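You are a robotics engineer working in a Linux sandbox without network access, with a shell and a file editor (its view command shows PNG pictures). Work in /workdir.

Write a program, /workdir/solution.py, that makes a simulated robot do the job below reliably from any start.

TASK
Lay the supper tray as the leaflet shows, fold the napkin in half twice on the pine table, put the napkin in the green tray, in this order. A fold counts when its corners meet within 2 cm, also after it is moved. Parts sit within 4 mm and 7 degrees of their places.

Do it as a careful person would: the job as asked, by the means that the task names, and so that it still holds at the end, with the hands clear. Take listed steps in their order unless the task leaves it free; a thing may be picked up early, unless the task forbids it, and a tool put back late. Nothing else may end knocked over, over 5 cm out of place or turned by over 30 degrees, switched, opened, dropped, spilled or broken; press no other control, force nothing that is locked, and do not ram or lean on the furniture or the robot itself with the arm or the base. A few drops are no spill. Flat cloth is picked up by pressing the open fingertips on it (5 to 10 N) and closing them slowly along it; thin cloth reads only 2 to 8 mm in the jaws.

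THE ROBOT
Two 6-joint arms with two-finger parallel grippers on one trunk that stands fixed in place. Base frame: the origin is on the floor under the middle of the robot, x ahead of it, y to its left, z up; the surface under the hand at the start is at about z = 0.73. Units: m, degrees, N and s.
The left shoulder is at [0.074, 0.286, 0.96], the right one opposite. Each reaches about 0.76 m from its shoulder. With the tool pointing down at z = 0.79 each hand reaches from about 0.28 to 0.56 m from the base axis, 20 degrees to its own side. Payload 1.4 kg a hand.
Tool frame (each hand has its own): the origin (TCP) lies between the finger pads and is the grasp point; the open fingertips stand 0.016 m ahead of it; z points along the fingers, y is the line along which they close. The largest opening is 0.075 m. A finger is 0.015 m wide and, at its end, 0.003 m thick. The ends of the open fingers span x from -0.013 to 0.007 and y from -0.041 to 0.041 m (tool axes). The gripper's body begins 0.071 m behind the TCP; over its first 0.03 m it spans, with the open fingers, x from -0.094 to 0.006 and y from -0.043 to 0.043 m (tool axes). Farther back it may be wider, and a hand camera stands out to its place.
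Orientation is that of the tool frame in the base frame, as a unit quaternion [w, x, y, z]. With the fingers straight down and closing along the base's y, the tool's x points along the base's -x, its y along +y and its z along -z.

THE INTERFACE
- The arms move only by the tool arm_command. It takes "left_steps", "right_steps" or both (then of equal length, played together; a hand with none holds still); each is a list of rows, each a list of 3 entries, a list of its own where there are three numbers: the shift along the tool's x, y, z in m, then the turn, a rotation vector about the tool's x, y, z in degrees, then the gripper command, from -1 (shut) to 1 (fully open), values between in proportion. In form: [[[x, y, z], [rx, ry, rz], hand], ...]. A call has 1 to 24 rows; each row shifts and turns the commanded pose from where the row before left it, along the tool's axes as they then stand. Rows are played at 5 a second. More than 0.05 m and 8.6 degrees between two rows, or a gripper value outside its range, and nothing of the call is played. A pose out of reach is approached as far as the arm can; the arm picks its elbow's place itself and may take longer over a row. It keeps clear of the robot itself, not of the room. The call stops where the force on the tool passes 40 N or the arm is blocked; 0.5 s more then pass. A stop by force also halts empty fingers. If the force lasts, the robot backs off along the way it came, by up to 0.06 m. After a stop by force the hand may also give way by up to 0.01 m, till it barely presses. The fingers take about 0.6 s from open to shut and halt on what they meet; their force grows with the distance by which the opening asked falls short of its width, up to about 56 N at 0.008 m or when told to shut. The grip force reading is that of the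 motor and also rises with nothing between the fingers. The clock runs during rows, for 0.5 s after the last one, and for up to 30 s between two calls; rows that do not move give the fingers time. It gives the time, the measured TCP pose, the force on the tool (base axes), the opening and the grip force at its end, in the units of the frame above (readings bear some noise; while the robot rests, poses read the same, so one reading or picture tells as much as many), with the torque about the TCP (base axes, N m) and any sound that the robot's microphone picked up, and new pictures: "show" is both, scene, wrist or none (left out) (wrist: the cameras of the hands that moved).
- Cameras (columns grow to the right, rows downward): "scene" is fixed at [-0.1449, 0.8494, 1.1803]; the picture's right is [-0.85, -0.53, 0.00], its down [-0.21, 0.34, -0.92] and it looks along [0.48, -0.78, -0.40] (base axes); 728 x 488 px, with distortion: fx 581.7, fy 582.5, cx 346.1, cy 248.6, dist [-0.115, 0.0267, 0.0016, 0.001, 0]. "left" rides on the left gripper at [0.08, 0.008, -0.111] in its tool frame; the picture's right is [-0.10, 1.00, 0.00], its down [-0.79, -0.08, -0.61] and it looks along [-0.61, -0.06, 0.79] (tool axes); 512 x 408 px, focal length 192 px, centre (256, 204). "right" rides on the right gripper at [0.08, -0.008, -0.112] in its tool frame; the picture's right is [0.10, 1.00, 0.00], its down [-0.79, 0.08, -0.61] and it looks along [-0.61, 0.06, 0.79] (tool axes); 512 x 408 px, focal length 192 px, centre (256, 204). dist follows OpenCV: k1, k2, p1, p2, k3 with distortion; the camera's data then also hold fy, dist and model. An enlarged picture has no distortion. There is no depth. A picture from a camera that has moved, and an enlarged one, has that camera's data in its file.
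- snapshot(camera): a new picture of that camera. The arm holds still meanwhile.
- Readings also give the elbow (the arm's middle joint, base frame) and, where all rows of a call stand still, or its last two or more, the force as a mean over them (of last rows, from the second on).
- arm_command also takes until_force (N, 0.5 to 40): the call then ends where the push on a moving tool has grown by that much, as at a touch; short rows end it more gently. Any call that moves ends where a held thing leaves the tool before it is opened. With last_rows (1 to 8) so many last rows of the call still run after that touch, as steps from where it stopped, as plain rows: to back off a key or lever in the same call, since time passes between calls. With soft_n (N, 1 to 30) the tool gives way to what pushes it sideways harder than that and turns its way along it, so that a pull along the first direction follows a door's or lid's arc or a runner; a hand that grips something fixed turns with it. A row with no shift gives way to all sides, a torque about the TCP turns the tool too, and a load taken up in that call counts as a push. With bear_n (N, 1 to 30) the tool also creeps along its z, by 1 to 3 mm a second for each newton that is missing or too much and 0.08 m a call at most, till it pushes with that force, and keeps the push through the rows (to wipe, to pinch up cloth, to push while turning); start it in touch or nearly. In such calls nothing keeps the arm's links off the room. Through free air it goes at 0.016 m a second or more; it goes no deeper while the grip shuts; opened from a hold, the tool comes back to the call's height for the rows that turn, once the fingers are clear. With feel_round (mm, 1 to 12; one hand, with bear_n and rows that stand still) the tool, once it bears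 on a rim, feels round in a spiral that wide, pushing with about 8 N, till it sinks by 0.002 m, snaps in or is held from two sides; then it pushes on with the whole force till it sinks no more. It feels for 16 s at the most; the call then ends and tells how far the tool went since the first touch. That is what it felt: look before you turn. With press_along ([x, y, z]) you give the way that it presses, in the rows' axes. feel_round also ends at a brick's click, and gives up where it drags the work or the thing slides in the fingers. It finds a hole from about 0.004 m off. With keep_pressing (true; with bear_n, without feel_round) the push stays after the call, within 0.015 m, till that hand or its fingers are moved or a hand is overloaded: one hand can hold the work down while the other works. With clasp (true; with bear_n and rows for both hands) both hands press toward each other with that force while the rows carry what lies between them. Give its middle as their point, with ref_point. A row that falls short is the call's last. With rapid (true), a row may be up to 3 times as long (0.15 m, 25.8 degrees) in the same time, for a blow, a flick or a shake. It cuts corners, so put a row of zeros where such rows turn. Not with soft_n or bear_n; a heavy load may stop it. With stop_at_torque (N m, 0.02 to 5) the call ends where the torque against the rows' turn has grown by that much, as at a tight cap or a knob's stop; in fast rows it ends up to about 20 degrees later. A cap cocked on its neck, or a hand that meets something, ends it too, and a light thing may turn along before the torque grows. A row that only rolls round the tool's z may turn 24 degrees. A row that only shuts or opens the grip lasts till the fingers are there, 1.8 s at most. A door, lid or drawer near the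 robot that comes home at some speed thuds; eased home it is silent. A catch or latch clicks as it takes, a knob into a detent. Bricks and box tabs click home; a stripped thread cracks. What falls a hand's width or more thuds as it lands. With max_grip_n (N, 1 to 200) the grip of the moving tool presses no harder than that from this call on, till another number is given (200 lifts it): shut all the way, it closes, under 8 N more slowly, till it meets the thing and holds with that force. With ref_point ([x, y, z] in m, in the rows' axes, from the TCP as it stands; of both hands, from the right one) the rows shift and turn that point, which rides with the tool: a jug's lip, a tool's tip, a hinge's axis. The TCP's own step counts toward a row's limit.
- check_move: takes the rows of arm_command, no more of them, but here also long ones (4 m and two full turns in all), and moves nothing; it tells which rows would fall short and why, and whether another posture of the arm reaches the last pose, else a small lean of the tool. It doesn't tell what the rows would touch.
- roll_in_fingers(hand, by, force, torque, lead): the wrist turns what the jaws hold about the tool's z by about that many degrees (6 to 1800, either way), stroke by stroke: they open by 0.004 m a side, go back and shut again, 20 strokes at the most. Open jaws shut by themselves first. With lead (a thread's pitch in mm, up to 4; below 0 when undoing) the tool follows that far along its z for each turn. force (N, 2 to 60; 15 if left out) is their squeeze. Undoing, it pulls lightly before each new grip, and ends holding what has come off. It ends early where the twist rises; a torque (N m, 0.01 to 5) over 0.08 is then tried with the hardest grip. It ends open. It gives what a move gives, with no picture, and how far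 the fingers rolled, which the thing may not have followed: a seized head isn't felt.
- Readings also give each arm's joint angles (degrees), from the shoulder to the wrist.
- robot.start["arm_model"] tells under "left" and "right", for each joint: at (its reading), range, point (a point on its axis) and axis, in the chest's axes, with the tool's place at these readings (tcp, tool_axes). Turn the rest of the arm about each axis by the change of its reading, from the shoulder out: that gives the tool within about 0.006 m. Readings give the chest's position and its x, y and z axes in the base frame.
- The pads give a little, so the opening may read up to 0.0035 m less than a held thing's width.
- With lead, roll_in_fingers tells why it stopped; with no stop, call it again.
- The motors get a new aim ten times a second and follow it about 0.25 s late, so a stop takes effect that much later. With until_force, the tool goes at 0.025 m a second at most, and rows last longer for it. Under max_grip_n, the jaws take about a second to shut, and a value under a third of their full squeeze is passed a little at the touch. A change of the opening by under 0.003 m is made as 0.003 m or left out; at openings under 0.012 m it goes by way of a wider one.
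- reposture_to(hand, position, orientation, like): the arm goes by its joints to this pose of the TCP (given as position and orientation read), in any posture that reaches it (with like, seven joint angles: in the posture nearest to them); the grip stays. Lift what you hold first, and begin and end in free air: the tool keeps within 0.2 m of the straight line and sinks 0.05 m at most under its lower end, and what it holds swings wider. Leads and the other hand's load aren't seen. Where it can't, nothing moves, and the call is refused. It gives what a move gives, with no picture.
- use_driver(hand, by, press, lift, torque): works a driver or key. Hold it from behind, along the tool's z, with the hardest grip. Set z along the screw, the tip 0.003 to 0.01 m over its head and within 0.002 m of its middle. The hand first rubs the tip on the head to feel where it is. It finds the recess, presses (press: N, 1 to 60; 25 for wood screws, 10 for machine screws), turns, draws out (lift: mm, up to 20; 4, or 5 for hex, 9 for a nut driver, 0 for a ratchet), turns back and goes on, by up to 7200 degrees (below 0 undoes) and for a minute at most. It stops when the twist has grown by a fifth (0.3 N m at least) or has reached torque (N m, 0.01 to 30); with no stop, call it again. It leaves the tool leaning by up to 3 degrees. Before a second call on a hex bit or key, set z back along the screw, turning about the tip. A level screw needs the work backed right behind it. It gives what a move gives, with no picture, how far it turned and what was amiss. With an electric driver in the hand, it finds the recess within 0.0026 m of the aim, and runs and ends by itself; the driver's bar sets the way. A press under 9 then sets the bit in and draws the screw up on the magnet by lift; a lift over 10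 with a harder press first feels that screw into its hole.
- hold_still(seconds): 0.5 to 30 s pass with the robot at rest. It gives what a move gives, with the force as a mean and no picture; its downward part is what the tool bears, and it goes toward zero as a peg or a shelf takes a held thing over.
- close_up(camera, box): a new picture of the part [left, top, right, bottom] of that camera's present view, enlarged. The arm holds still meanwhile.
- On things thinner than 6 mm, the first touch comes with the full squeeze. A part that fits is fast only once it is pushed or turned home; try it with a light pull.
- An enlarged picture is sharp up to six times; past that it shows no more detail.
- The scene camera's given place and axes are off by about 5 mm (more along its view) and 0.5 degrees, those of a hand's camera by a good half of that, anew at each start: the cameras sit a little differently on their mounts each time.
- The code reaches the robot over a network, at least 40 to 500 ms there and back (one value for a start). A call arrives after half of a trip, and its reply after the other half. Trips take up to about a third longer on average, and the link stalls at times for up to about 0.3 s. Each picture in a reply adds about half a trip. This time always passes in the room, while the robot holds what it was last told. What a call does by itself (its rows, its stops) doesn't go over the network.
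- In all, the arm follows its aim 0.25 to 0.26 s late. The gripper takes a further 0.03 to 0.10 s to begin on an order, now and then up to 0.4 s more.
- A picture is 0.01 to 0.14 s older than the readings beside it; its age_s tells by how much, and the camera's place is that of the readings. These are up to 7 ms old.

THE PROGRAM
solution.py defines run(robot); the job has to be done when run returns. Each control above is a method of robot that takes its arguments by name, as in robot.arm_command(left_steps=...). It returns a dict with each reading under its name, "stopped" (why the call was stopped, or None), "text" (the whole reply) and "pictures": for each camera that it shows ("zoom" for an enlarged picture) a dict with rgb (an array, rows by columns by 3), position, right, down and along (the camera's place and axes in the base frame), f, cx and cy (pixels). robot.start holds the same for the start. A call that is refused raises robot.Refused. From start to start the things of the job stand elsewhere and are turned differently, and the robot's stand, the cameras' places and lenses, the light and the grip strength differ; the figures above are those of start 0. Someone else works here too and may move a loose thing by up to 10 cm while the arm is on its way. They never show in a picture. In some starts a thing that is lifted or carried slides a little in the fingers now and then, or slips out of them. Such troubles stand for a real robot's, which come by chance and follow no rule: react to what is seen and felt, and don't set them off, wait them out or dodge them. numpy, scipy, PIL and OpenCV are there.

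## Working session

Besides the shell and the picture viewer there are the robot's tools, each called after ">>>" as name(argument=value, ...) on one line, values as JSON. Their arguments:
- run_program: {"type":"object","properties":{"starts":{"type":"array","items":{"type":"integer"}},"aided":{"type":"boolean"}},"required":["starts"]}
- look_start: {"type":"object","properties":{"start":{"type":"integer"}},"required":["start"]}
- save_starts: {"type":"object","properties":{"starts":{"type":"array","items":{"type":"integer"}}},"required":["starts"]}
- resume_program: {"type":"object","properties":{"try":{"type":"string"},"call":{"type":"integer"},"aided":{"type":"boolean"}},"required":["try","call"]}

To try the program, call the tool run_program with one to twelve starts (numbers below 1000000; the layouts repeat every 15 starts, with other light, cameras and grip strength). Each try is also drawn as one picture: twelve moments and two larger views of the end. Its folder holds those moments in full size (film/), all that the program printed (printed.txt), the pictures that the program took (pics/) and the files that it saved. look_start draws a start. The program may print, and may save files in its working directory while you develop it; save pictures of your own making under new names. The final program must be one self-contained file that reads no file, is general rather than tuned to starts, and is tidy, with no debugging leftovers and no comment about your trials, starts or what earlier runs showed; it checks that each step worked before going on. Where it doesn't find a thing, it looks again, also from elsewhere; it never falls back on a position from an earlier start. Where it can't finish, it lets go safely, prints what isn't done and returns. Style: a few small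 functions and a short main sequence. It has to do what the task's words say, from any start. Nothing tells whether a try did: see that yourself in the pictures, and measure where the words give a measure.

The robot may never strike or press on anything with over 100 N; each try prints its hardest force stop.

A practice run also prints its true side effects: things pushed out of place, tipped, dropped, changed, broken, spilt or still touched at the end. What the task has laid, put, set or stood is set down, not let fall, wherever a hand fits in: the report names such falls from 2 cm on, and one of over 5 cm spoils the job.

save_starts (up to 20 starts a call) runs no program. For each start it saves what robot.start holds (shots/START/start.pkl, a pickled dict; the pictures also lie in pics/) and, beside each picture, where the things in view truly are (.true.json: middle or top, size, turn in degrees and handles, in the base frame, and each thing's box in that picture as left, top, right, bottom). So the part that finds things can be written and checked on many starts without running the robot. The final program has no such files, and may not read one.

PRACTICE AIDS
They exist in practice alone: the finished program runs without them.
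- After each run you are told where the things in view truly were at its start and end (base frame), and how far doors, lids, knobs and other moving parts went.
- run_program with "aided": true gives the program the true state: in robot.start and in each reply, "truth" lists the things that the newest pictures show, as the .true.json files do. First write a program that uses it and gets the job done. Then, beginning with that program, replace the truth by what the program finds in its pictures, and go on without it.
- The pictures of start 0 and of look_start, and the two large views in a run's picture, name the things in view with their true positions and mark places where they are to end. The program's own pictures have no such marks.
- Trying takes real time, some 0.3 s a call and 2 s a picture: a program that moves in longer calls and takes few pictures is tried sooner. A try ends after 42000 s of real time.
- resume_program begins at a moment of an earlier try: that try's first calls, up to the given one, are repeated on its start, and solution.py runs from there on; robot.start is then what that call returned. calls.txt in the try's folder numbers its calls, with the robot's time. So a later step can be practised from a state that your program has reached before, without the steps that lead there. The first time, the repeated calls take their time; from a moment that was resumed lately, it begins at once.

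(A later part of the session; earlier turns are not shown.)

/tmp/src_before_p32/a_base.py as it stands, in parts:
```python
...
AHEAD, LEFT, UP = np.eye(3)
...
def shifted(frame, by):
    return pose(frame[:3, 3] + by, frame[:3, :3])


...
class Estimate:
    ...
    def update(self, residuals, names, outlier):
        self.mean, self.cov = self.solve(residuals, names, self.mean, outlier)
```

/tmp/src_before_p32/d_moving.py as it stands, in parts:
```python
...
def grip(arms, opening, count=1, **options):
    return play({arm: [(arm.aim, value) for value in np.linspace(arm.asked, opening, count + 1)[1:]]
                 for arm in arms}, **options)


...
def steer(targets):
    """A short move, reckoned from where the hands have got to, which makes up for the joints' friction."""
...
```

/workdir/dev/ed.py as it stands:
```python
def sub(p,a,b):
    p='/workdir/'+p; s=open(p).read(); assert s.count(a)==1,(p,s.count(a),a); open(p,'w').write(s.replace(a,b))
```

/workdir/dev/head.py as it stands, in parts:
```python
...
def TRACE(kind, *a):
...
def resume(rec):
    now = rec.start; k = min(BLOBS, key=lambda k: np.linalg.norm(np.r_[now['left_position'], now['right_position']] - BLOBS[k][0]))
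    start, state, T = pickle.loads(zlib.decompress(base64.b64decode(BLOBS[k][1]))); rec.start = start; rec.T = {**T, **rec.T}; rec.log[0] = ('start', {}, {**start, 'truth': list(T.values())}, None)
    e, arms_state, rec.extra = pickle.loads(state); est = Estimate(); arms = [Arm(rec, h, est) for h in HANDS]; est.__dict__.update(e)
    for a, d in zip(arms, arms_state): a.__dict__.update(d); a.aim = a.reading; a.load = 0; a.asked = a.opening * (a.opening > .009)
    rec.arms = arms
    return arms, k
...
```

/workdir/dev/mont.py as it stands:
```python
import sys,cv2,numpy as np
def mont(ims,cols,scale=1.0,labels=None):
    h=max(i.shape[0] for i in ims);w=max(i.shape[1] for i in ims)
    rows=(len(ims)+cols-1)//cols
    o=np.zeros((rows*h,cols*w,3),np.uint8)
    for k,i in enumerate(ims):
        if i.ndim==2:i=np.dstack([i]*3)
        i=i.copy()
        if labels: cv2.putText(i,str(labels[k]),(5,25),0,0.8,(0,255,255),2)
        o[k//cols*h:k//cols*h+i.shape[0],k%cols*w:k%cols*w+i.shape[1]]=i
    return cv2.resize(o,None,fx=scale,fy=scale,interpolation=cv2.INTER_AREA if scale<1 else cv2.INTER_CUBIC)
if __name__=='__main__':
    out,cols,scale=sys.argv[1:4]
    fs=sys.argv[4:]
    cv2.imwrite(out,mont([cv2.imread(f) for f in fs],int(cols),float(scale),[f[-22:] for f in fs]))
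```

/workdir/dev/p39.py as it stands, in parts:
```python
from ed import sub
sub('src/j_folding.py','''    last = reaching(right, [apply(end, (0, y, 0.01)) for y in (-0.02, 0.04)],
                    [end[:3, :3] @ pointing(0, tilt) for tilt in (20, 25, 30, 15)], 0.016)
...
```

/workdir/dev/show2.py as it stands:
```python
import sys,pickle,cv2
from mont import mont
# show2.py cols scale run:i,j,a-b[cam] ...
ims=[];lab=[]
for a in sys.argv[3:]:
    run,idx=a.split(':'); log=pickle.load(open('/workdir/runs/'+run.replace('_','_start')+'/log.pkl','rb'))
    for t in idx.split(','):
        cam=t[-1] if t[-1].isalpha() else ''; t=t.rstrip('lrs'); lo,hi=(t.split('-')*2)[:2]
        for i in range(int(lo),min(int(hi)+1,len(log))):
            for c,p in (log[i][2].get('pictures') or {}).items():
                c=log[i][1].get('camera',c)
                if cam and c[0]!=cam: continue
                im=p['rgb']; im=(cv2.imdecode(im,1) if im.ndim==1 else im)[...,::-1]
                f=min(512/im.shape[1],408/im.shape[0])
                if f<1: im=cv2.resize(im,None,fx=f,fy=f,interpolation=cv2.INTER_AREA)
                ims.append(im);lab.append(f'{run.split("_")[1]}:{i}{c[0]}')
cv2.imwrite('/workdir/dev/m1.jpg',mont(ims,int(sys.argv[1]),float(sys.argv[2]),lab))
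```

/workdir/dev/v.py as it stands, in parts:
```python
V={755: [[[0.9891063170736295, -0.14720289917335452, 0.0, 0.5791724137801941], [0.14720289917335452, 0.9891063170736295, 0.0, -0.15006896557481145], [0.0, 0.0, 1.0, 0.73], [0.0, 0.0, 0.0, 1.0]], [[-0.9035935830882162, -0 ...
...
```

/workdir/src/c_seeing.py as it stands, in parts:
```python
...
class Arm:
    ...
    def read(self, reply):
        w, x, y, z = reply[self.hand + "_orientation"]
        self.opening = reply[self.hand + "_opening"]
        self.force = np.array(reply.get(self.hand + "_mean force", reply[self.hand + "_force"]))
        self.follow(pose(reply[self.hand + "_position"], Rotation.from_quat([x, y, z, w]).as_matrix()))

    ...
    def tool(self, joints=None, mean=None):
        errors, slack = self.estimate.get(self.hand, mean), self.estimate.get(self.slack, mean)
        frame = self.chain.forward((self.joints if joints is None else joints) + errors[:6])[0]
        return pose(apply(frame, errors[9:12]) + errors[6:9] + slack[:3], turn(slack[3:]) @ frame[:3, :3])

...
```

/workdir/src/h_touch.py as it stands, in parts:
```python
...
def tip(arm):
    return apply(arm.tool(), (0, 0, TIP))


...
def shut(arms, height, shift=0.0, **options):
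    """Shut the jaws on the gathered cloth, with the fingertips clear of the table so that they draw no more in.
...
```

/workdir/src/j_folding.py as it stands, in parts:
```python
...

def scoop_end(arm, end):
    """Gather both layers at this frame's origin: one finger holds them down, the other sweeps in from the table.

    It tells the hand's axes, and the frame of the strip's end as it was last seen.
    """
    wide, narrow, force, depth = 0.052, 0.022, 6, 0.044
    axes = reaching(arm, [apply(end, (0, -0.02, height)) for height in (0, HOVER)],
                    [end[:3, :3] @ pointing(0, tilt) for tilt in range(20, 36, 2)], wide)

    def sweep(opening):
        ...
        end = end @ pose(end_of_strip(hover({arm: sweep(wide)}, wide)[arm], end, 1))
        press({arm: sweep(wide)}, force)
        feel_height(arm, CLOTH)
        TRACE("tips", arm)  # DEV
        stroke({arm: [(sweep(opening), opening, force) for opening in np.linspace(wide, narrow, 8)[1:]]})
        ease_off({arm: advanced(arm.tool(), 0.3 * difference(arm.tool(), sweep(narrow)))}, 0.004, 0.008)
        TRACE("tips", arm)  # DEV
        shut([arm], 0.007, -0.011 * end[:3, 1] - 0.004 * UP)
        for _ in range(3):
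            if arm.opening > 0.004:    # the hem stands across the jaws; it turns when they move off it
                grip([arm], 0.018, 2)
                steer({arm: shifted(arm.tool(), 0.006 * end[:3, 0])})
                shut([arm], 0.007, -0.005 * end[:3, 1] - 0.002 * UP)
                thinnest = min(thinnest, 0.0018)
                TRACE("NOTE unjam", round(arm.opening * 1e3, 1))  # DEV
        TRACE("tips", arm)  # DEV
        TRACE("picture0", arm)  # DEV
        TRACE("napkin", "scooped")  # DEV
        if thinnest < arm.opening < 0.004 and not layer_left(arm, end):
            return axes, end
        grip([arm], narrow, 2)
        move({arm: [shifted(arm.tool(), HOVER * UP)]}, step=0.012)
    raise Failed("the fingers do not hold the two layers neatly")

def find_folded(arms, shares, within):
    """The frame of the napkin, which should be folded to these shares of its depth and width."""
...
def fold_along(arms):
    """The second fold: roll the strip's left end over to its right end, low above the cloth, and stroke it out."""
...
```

View /workdir/dev/m1.jpg

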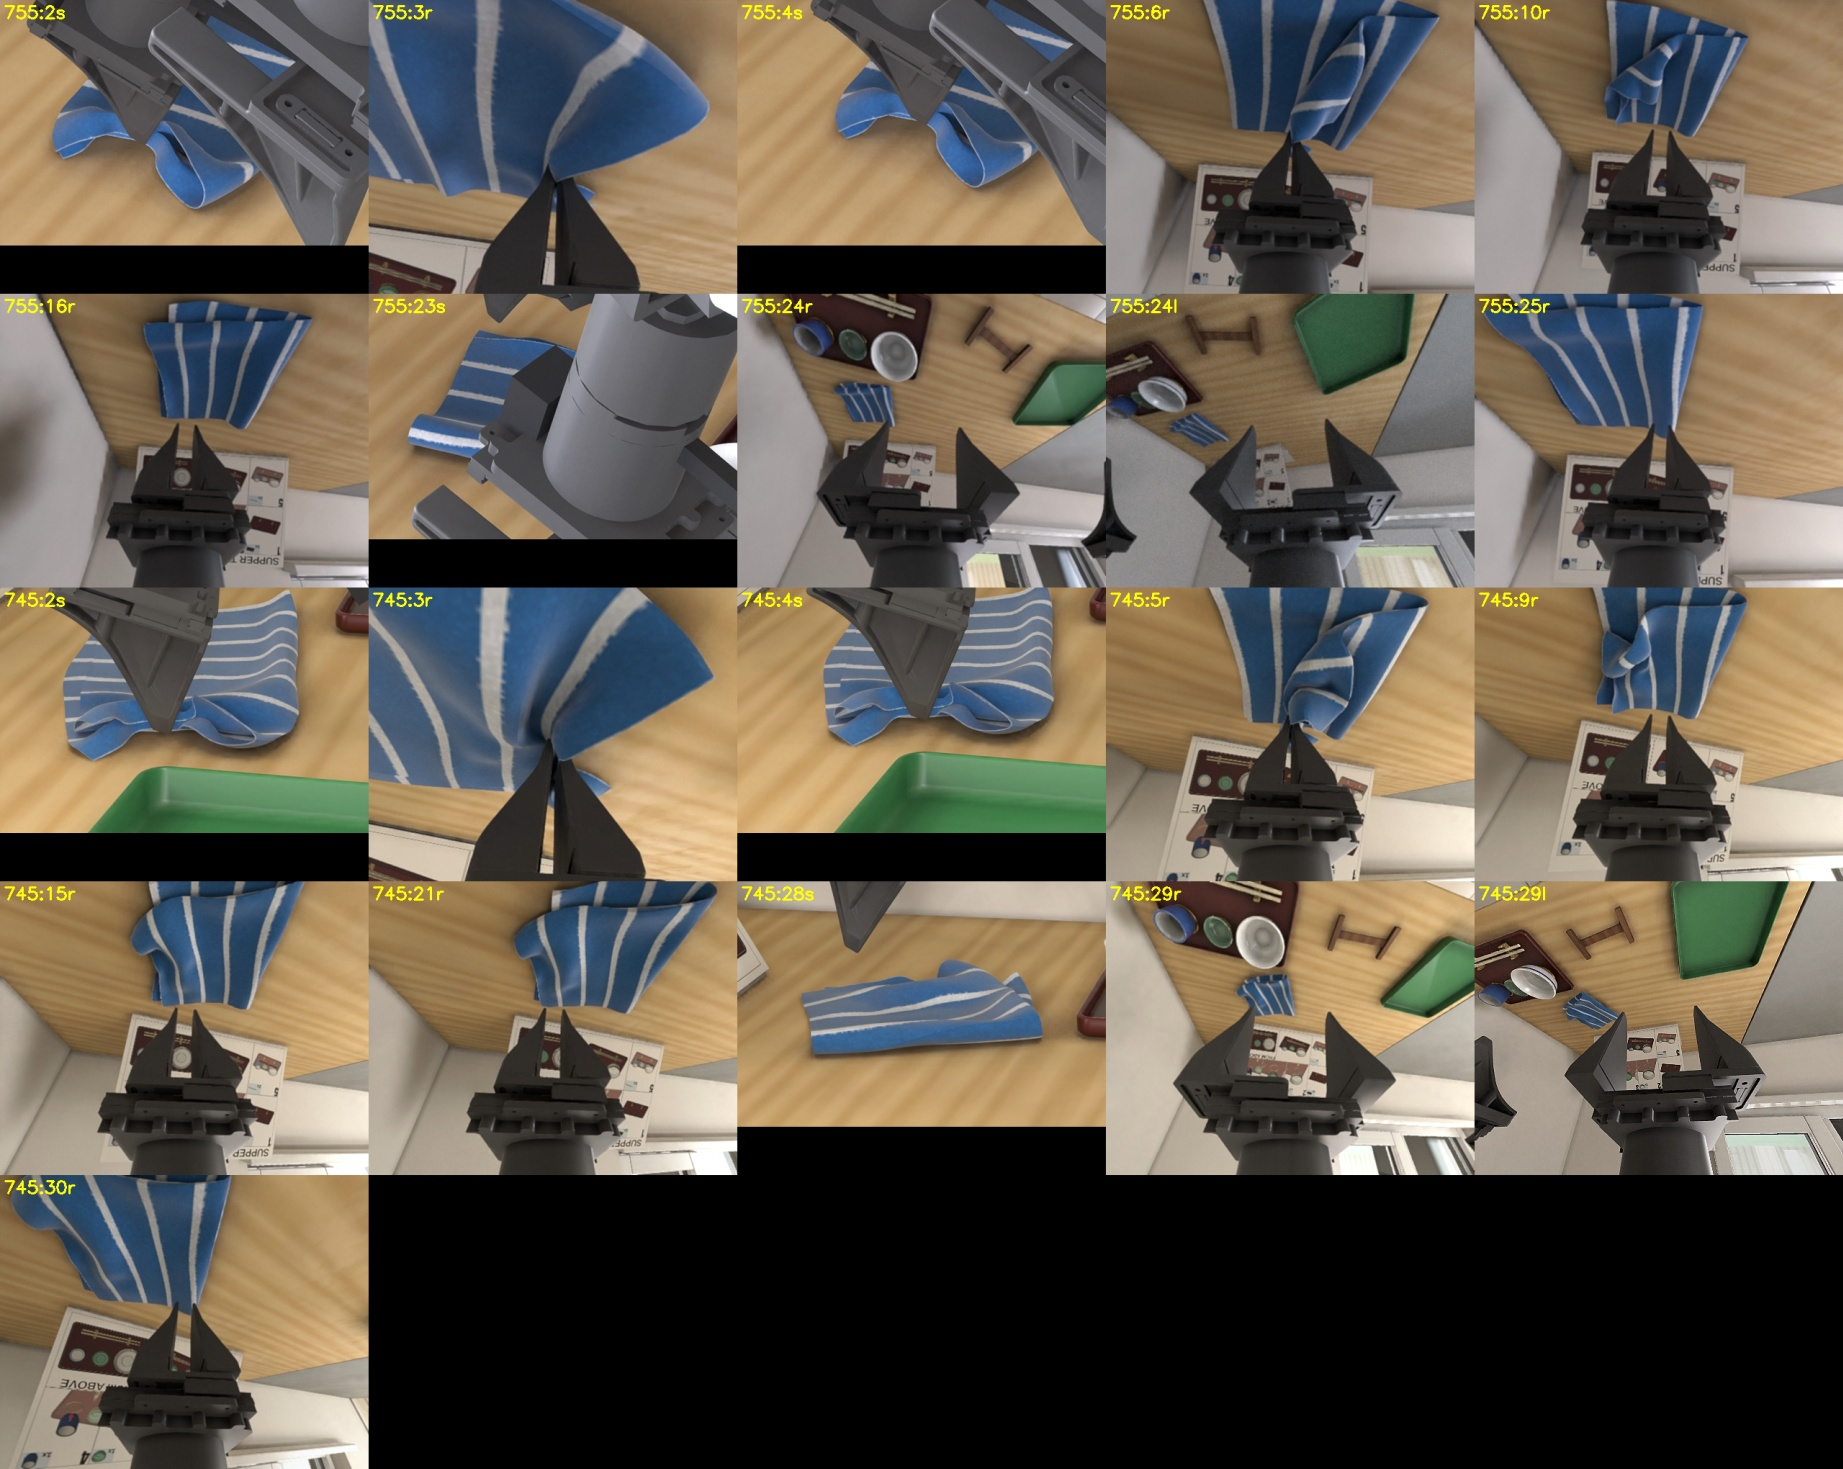

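```bash
cd /workdir/dev; cat > e51.py <<'E'
def main(r):
    now = r.start
    arms, k = resume(r); left, right = arms
    for a in arms: a.read(now); a.aim = a.reading; a.asked = a.opening
    right.asked = 0.0
    strip, axes, taken = map(A, V[k]); G = globals(); old = G['find_folded'], G['crease']
    def scoop(arm, end):
        grip([arm], 0.018, 2)
        steer({arm: shifted(arm.tool(), ((taken[:3, 3] - tip(arm)) @ end[:3, 0] + 0.002) * end[:3, 0])})
        TRACE('tips', arm)
        shut([arm], 0.007, -0.005 * end[:3, 1] - 0.002 * UP)
        TRACE('tips', arm); TRACE('napkin', 'scooped'); return axes, taken
    G.update(find_folded=lambda *a: strip, crease=lambda *a: None, scoop_end=scoop)
    fold_along(arms)
    G.update(find_folded=old[0], crease=old[1])
    find_folded(arms, (0.48, 0.51), 0.05); TRACE('napkin', 'FOLD2')
E
python3 build.py e51.py+v.py
```

```text
2119 lines
```

>>> resume_program(try="137_start755", call=241, aided=true)

```text
start 755: the program ran to its end; ended at 327 s after 29 calls; force stops 0; side effects: none; picture: runs/141_start755/film.png
truly, at the start (base frame, m): rice bowl middle [0.551, -0.182, 0.757], turned -3.0 degrees; relish dish middle [0.693, -0.255, 0.743], turned -23.0 degrees; tea cup middle [0.689, -0.398, 0.759], turned 164.0 degrees; long chopstick middle [0.317, 0.026, 0.747], turned 75.0 degrees; long chopstick middle [0.354, 0.016, 0.747], turned 75.0 degrees; napkin middle [0.565, 0.021, 0.73], its own corners [[0.734, -0.143, 0.731], [0.727, 0.179, 0.731], [0.404, 0.177, 0.731], [0.412, -0.144, 0.731]], 100% lying open; pine table top [0.648, -0.01, 0.73], turned 90.0 degrees; basket top [0.406, 0.296, 0.735], turned -75.0 degrees; chopstick stand middle [0.335, 0.021, 0.736], turned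 -105.0 degrees; supper tray middle [0.383, -0.285, 0.742], turned -90.0 degrees; green tray middle [0.406, 0.296, 0.745], turned -75.0 degrees
truly, at the end (base frame, m): rice bowl middle [0.406, -0.206, 0.762], turned 0.0 degrees; relish dish middle [0.413, -0.303, 0.748], turned 37.0 degrees; tea cup middle [0.412, -0.378, 0.764], turned 148.0 degrees; long chopstick middle [0.332, -0.285, 0.753], turned 90.0 degrees; long chopstick middle [0.324, -0.284, 0.753], turned 90.0 degrees; napkin middle [0.589, -0.244, 0.734], its own corners [[0.684, -0.305, 0.732], [0.673, -0.318, 0.731], [0.666, -0.308, 0.735], [0.676, -0.299, 0.731]], 28% lying open; pine table top [0.648, -0.01, 0.73], turned 90.0 degrees; basket top [0.406, 0.296, 0.735], turned -75.0 degrees; chopstick stand middle [0.335, 0.021, 0.736], turned -105.0 degrees; supper tray middle [0.383, -0.285, 0.742], turned -90.0 degrees; green tray middle [0.406, 0.296, 0.745], turned -75.0 degrees
solution.py:446: RuntimeWarning: divide by zero encountered in divide
  gains = GRIPPER_GREY / gripper * gripper[1]
solution.py:446: RuntimeWarning: invalid value encountered in multiply
  gains = GRIPPER_GREY / gripper * gripper[1]
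```

>>> resume_program(try="137_start745", call=247, aided=true)

```text
start 745: the program ran to its end; ended at 466 s after 44 calls; force stops 0; side effects: none; picture: runs/142_start745/film.png
truly, at the start (base frame, m): rice bowl middle [0.601, -0.277, 0.757], turned 127.0 degrees; relish dish middle [0.547, -0.458, 0.743], turned 118.0 degrees; tea cup middle [0.65, -0.457, 0.759], turned 7.0 degrees; long chopstick middle [0.338, -0.084, 0.747], turned 94.0 degrees; long chopstick middle [0.376, -0.081, 0.747], turned 94.0 degrees; napkin middle [0.521, -0.045, 0.735], its own corners [[0.669, -0.227, 0.731], [0.698, 0.095, 0.731], [0.385, 0.123, 0.751], [0.356, -0.188, 0.741]], 100% lying open; pine table top [0.648, -0.11, 0.73], turned 90.0 degrees; basket top [0.413, 0.197, 0.735], turned -92.0 degrees; supper tray middle [0.383, -0.385, 0.742], turned -90.0 degrees; chopstick stand middle [0.357, -0.082, 0.736], turned -86.0 degrees; green tray middle [0.413, 0.197, 0.745], turned -92.0 degrees
truly, at the end (base frame, m): rice bowl middle [0.405, -0.307, 0.762], turned 130.0 degrees; relish dish middle [0.413, -0.402, 0.748], turned 104.0 degrees; tea cup middle [0.411, -0.479, 0.764], turned -9.0 degrees; long chopstick middle [0.322, -0.385, 0.753], turned 90.0 degrees; long chopstick middle [0.332, -0.385, 0.753], turned 90.0 degrees; napkin middle [0.57, -0.285, 0.735], its own corners [[0.672, -0.277, 0.732], [0.683, -0.282, 0.732], [0.68, -0.279, 0.733], [0.668, -0.287, 0.731]], 27% lying open; pine table top [0.648, -0.11, 0.73], turned 90.0 degrees; basket top [0.413, 0.197, 0.735], turned -92.0 degrees; supper tray middle [0.383, -0.385, 0.742], turned -90.0 degrees; chopstick stand middle [0.357, -0.082, 0.736], turned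 -86.0 degrees; green tray middle [0.413, 0.197, 0.745], turned -92.0 degrees
solution.py:446: RuntimeWarning: divide by zero encountered in divide
  gains = GRIPPER_GREY / gripper * gripper[1]
solution.py:446: RuntimeWarning: invalid value encountered in multiply
  gains = GRIPPER_GREY / gripper * gripper[1]
```

```bash
cd /workdir/dev; for r in $(ls ../runs | tail -2); do echo == $r; grep "HELD\|NOTE\|napkin" ../runs/$r/out.txt | cut -c1-160 | tail -n +3; done; python3 show2.py 6 0.6 $(ls ../runs | tail -2 | sed 's/_start/_/; s/$/:3-22r/')
```

```text
== 141_start755
   HELD [3.1] [4.9]
  napkin scooped [[0.683, -0.3, 0.732], [0.594, -0.002, 0.732], [0.588, 0.001, 0.731], [0.676, -0.297, 0.731]] 0.757 0.48
   NOTE end 1 0
   NOTE surplus 0.0
  napkin down [[0.683, -0.305, 0.731], [0.641, -0.238, 0.739], [0.643, -0.239, 0.735], [0.675, -0.299, 0.731]] 0.769 0.26
   NOTE ends [-12. 164.]
   NOTE gaps [-16.  -8.   0.]
  napkin wings [[0.683, -0.305, 0.732], [0.672, -0.318, 0.731], [0.662, -0.303, 0.75], [0.675, -0.298, 0.731]] 0.762 0.27
   NOTE ends [ -1. 173.]
   NOTE gaps []
  napkin wings [[0.684, -0.305, 0.732], [0.674, -0.318, 0.731], [0.666, -0.308, 0.738], [0.676, -0.298, 0.731]] 0.757 0.28
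  napkin seen [[0.684, -0.305, 0.732], [0.673, -0.318, 0.731], [0.666, -0.308, 0.735], [0.676, -0.299, 0.731]] 0.757 0.28
  napkin FOLD2 [[0.684, -0.305, 0.732], [0.673, -0.318, 0.731], [0.666, -0.308, 0.735], [0.676, -0.299, 0.731]] 0.757 0.28
== 142_start745
   HELD [3.8] [9.7]
  napkin scooped [[0.665, -0.271, 0.731], [0.558, 0.011, 0.741], [0.559, 0.016, 0.732], [0.657, -0.279, 0.731]] 0.762 0.48
   NOTE end 6 17
   NOTE surplus 4.5
  napkin down [[0.666, -0.272, 0.731], [0.624, -0.202, 0.755], [0.635, -0.2, 0.745], [0.657, -0.279, 0.731]] 0.779 0.26
   NOTE ends [-24. 150.]
   NOTE gaps [-48. -40. -32.]
  napkin wings [[0.668, -0.276, 0.731], [0.674, -0.285, 0.733], [0.668, -0.274, 0.744], [0.66, -0.282, 0.731]] 0.768 0.26
   NOTE ends [-32. 162.]
   NOTE gaps [-56. -48. -40. -32.]
  napkin wings [[0.674, -0.272, 0.731], [0.681, -0.28, 0.731], [0.68, -0.269, 0.734], [0.666, -0.28, 0.731]] 0.763 0.28
   NOTE ends [-27. 188.]
   NOTE gaps [-40. -32. -24.  16.  24.  32.  40.]
  napkin wings [[0.674, -0.273, 0.731], [0.684, -0.279, 0.732], [0.681, -0.27, 0.733], [0.668, -0.282, 0.731]] 0.763 0.28
   NOTE ends [ -2. 216.]
   NOTE gaps [-40. -32. -24.  16.  24.  32.  40.  48.]
  napkin wings [[0.674, -0.273, 0.731], [0.684, -0.279, 0.732], [0.681, -0.27, 0.733], [0.668, -0.282, 0.731]] 0.763 0.28
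  napkin seen [[0.672, -0.277, 0.732], [0.683, -0.282, 0.732], [0.68, -0.279, 0.733], [0.668, -0.287, 0.731]] 0.763 0.27
  napkin FOLD2 [[0.672, -0.277, 0.732], [0.683, -0.282, 0.732], [0.68, -0.279, 0.733], [0.668, -0.287, 0.731]] 0.763 0.27
```

View /workdir/dev/m1.jpg

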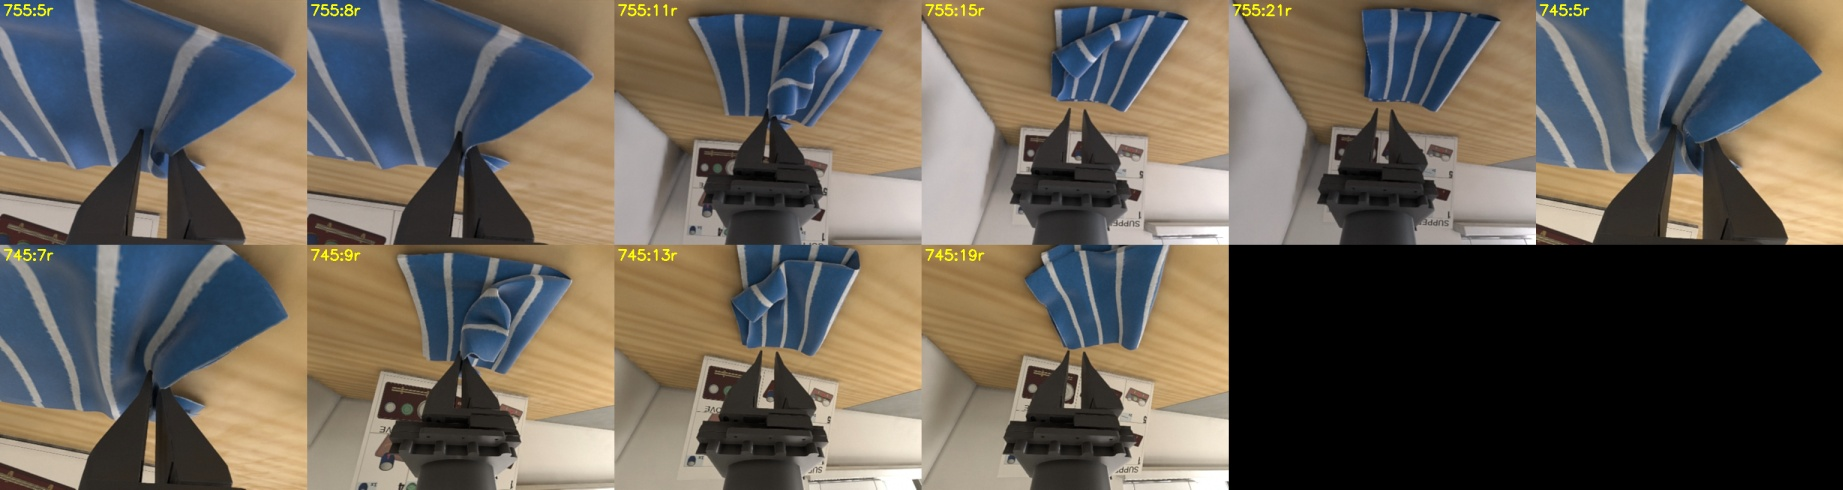

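```bash
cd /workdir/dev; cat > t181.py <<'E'
import glob,re,itertools,numpy as np
T={}
for f in sorted(glob.glob('/workdir/runs/*_start*/out.txt')):
    run=int(f.split('/')[-2][:3]); s=int(f.split('start')[1].split('/')[0])
    t=open(f,errors='ignore').read()
    if not 93<=run<=135 or 'napkin wings' not in t or 'napkin pressed' not in t or 'napkin FOLD2' not in t: continue
    j=t.index('napkin wings'); i=t.rindex('NOTE above',0,t.rindex('napkin scooped',0,j)); n=t[i:j].count('unjam')
    g=re.findall(r'NOTE gaps \[(.*?)\]',t)[0].split(); e=re.findall(r'NOTE ends \[ *(\S+)',t[t.rindex('napkin down',0,j):])[0]
    c=np.array(eval(re.findall(r'napkin FOLD2 (\[\[.*\]\])',t)[-1]))*1e3; d=max(np.linalg.norm(a-b) for a,b in itertools.combinations(c,2))
    T.setdefault(n,[]).append((len(g)>0,d>20))
    if n: print(run,s,n,g,e,round(d),np.round(c[1:3,:2]-c[[0,3],:2].mean(0)).tolist())
for n,v in T.items(): print(n,len(v),'wing',sum(x[0] for x in v),'bad',sum(x[1] for x in v))
E
python3 t181.py
```

```text
Traceback (most recent call last):
  File "/workdir/dev/t181.py", line 7, in <module>
    j=t.index('napkin wings'); i=t.rindex('NOTE above',0,t.rindex('napkin scooped',0,j)); n=t[i:j].count('unjam')
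                                 ~~~~~~~~^^^^^^^^^^^^^^^^^^^^^^^^^^^^^^^^^^^^^^^^^^^^^^^
ValueError: substring not found
```

```bash
cd /workdir/dev; sed -i "s/i=t.rindex('NOTE above',0,t.rindex('napkin scooped',0,j))/i=max(0,t.rfind('NOTE above',0,t.rindex('napkin scooped',0,j)))/" t181.py; python3 t181.py
```

```text
99 383 1 ['-8.', '0.', '8.', '16.', '24.'] -2. 41 [[13.0, -12.0], [13.0, 9.0]]
105 436 1 ['-8.', '0.', '8.'] -0. 9 [[3.0, -0.0], [-2.0, 2.0]]
105 440 1 [] -10. 13 [[2.0, -8.0], [-6.0, 0.0]]
106 422 1 ['-48.', '-40.', '-32.', '-24.', '0.'] -8. 32 [[10.0, -24.0], [6.0, -27.0]]
106 433 1 [] -10. 9 [[1.0, -6.0], [-5.0, 1.0]]
115 544 1 ['-16.', '-8.', '0.', '8.'] -7. 13 [[4.0, -8.0], [2.0, -0.0]]
115 604 1 [] -19. 35 [[0.0, -20.0], [4.0, 12.0]]
115 634 1 [] -27. 33 [[-4.0, -30.0], [-18.0, -26.0]]
122 653 1 [] -10. 9 [[3.0, -4.0], [3.0, 2.0]]
122 654 1 [] -2. 20 [[-3.0, -10.0], [-11.0, -2.0]]
133 709 1 [] -13. 12 [[4.0, -10.0], [-2.0, -4.0]]
133 714 1 [] -7. 14 [[10.0, -3.0], [4.0, 5.0]]
135 710 1 [] -12. 16 [[10.0, -6.0], [6.0, 8.0]]
0 110 wing 14 bad 37
1 13 wing 4 bad 5
```

```bash
cd /workdir/dev; cat > p40.py <<'E'
from ed import sub
sub('src/j_folding.py','''        for _ in range(3):
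            if arm.opening > 0.004:    # the hem stands across the jaws; it turns when they move off it
                grip([arm], 0.018, 2)
                steer({arm: shifted(arm.tool(), 0.006 * end[:3, 0])})
                shut([arm], 0.007, -0.005 * end[:3, 1] - 0.002 * UP)
                thinnest = min(thinnest, 0.0018)
                TRACE("NOTE unjam", round(arm.opening * 1e3, 1))  # DEV
''','''        if arm.opening > 0.004:
            turn_hem(arm, end)
            thinnest = min(thinnest, 0.0018)
''')
sub('src/j_folding.py','''def scoop_end(arm, end):
''','''def turn_hem(arm, end):
    """A hem that stands across the jaws turns when they move along it. Held far off its middle, the end would coil."""
    moved = 0.0
    for regrips in range(5):
        jammed = arm.opening > 0.004
        if not jammed and moved < 0.01:
            return
        shift = 0.006 if jammed and (regrips < 3 or moved < 0.01) else -moved
        grip([arm], 0.018, 2)
        steer({arm: shifted(arm.tool(), shift * end[:3, 0])})
        shut([arm], 0.007, -0.005 * end[:3, 1] - 0.002 * UP)
        moved += shift
        TRACE("NOTE unjam", round(arm.opening * 1e3, 1))  # DEV


def scoop_end(arm, end):
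''')
sub('src/j_folding.py','''    for regrips in range(5):
        jammed = arm.opening > 0.004
        if not jammed and moved < 0.01:
            return
        shift = 0.006 if jammed and (regrips < 3 or moved < 0.01) else -moved
''','''    for _ in range(5):
        if arm.opening < 0.004 and moved < 0.01:
            return
        shift = 0.006 if arm.opening > 0.004 and moved < 0.015 else -moved
''')
E
python3 p40.py; cd ..; python3 dev/build.py final; cp solution.py dev/final_143.py; awk 'length>120' solution.py; grep -c "TRACE\|DEV" solution.py; diff dev/final_137.py solution.py; python3 -m pyflakes solution.py 2>/dev/null | head
```

```text
1946 lines
0
1666a1667,1679
> def turn_hem(arm, end):
>     """A hem that stands across the jaws turns when they move along it. Held far off its middle, the end would coil."""
>     moved = 0.0
>     for _ in range(5):
>         if arm.opening < 0.004 and moved < 0.01:
>             return
>         shift = 0.006 if arm.opening > 0.004 and moved < 0.015 else -moved
>         grip([arm], 0.018, 2)
>         steer({arm: shifted(arm.tool(), shift * end[:3, 0])})
>         shut([arm], 0.007, -0.005 * end[:3, 1] - 0.002 * UP)
>         moved += shift
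> 
> 
1688,1693c1701,1703
<         for _ in range(3):
<             if arm.opening > 0.004:    # the hem stands across the jaws; it turns when they move off it
<                 grip([arm], 0.018, 2)
<                 steer({arm: shifted(arm.tool(), 0.006 * end[:3, 0])})
<                 shut([arm], 0.007, -0.005 * end[:3, 1] - 0.002 * UP)
<                 thinnest = min(thinnest, 0.0018)
---
>         if arm.opening > 0.004:
>             turn_hem(arm, end)
>             thinnest = min(thinnest, 0.0018)
1776,1777c1786,1787
<     last = reaching(right, [apply(end, (0, y, 0.01)) for y in (-0.02, 0.04)],
<                     [end[:3, :3] @ pointing(0, tilt) for tilt in (20, 25, 30, 15)], 0.016)
---
>     last = reaching(right, [apply(end, (beyond, y, 0.01)) for y in (-0.02, 0.04)],
>                     [end[:3, :3] @ pointing(0, tilt) for tilt in (20, 25, 30, 15, 35, 40)], 0.016)
1781c1791,1792
<         return tips_at(point, reaching(right, [point], [turn(share * turn_of(last @ axes.T)) @ axes], 0))
---
>         turned = turn(share * turn_of(last @ axes.T)) @ axes
>         return tips_at(point, reaching(right, [point], [leaned(turned, AHEAD, more) for more in (0, 4, 8, 12)], 0))
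```

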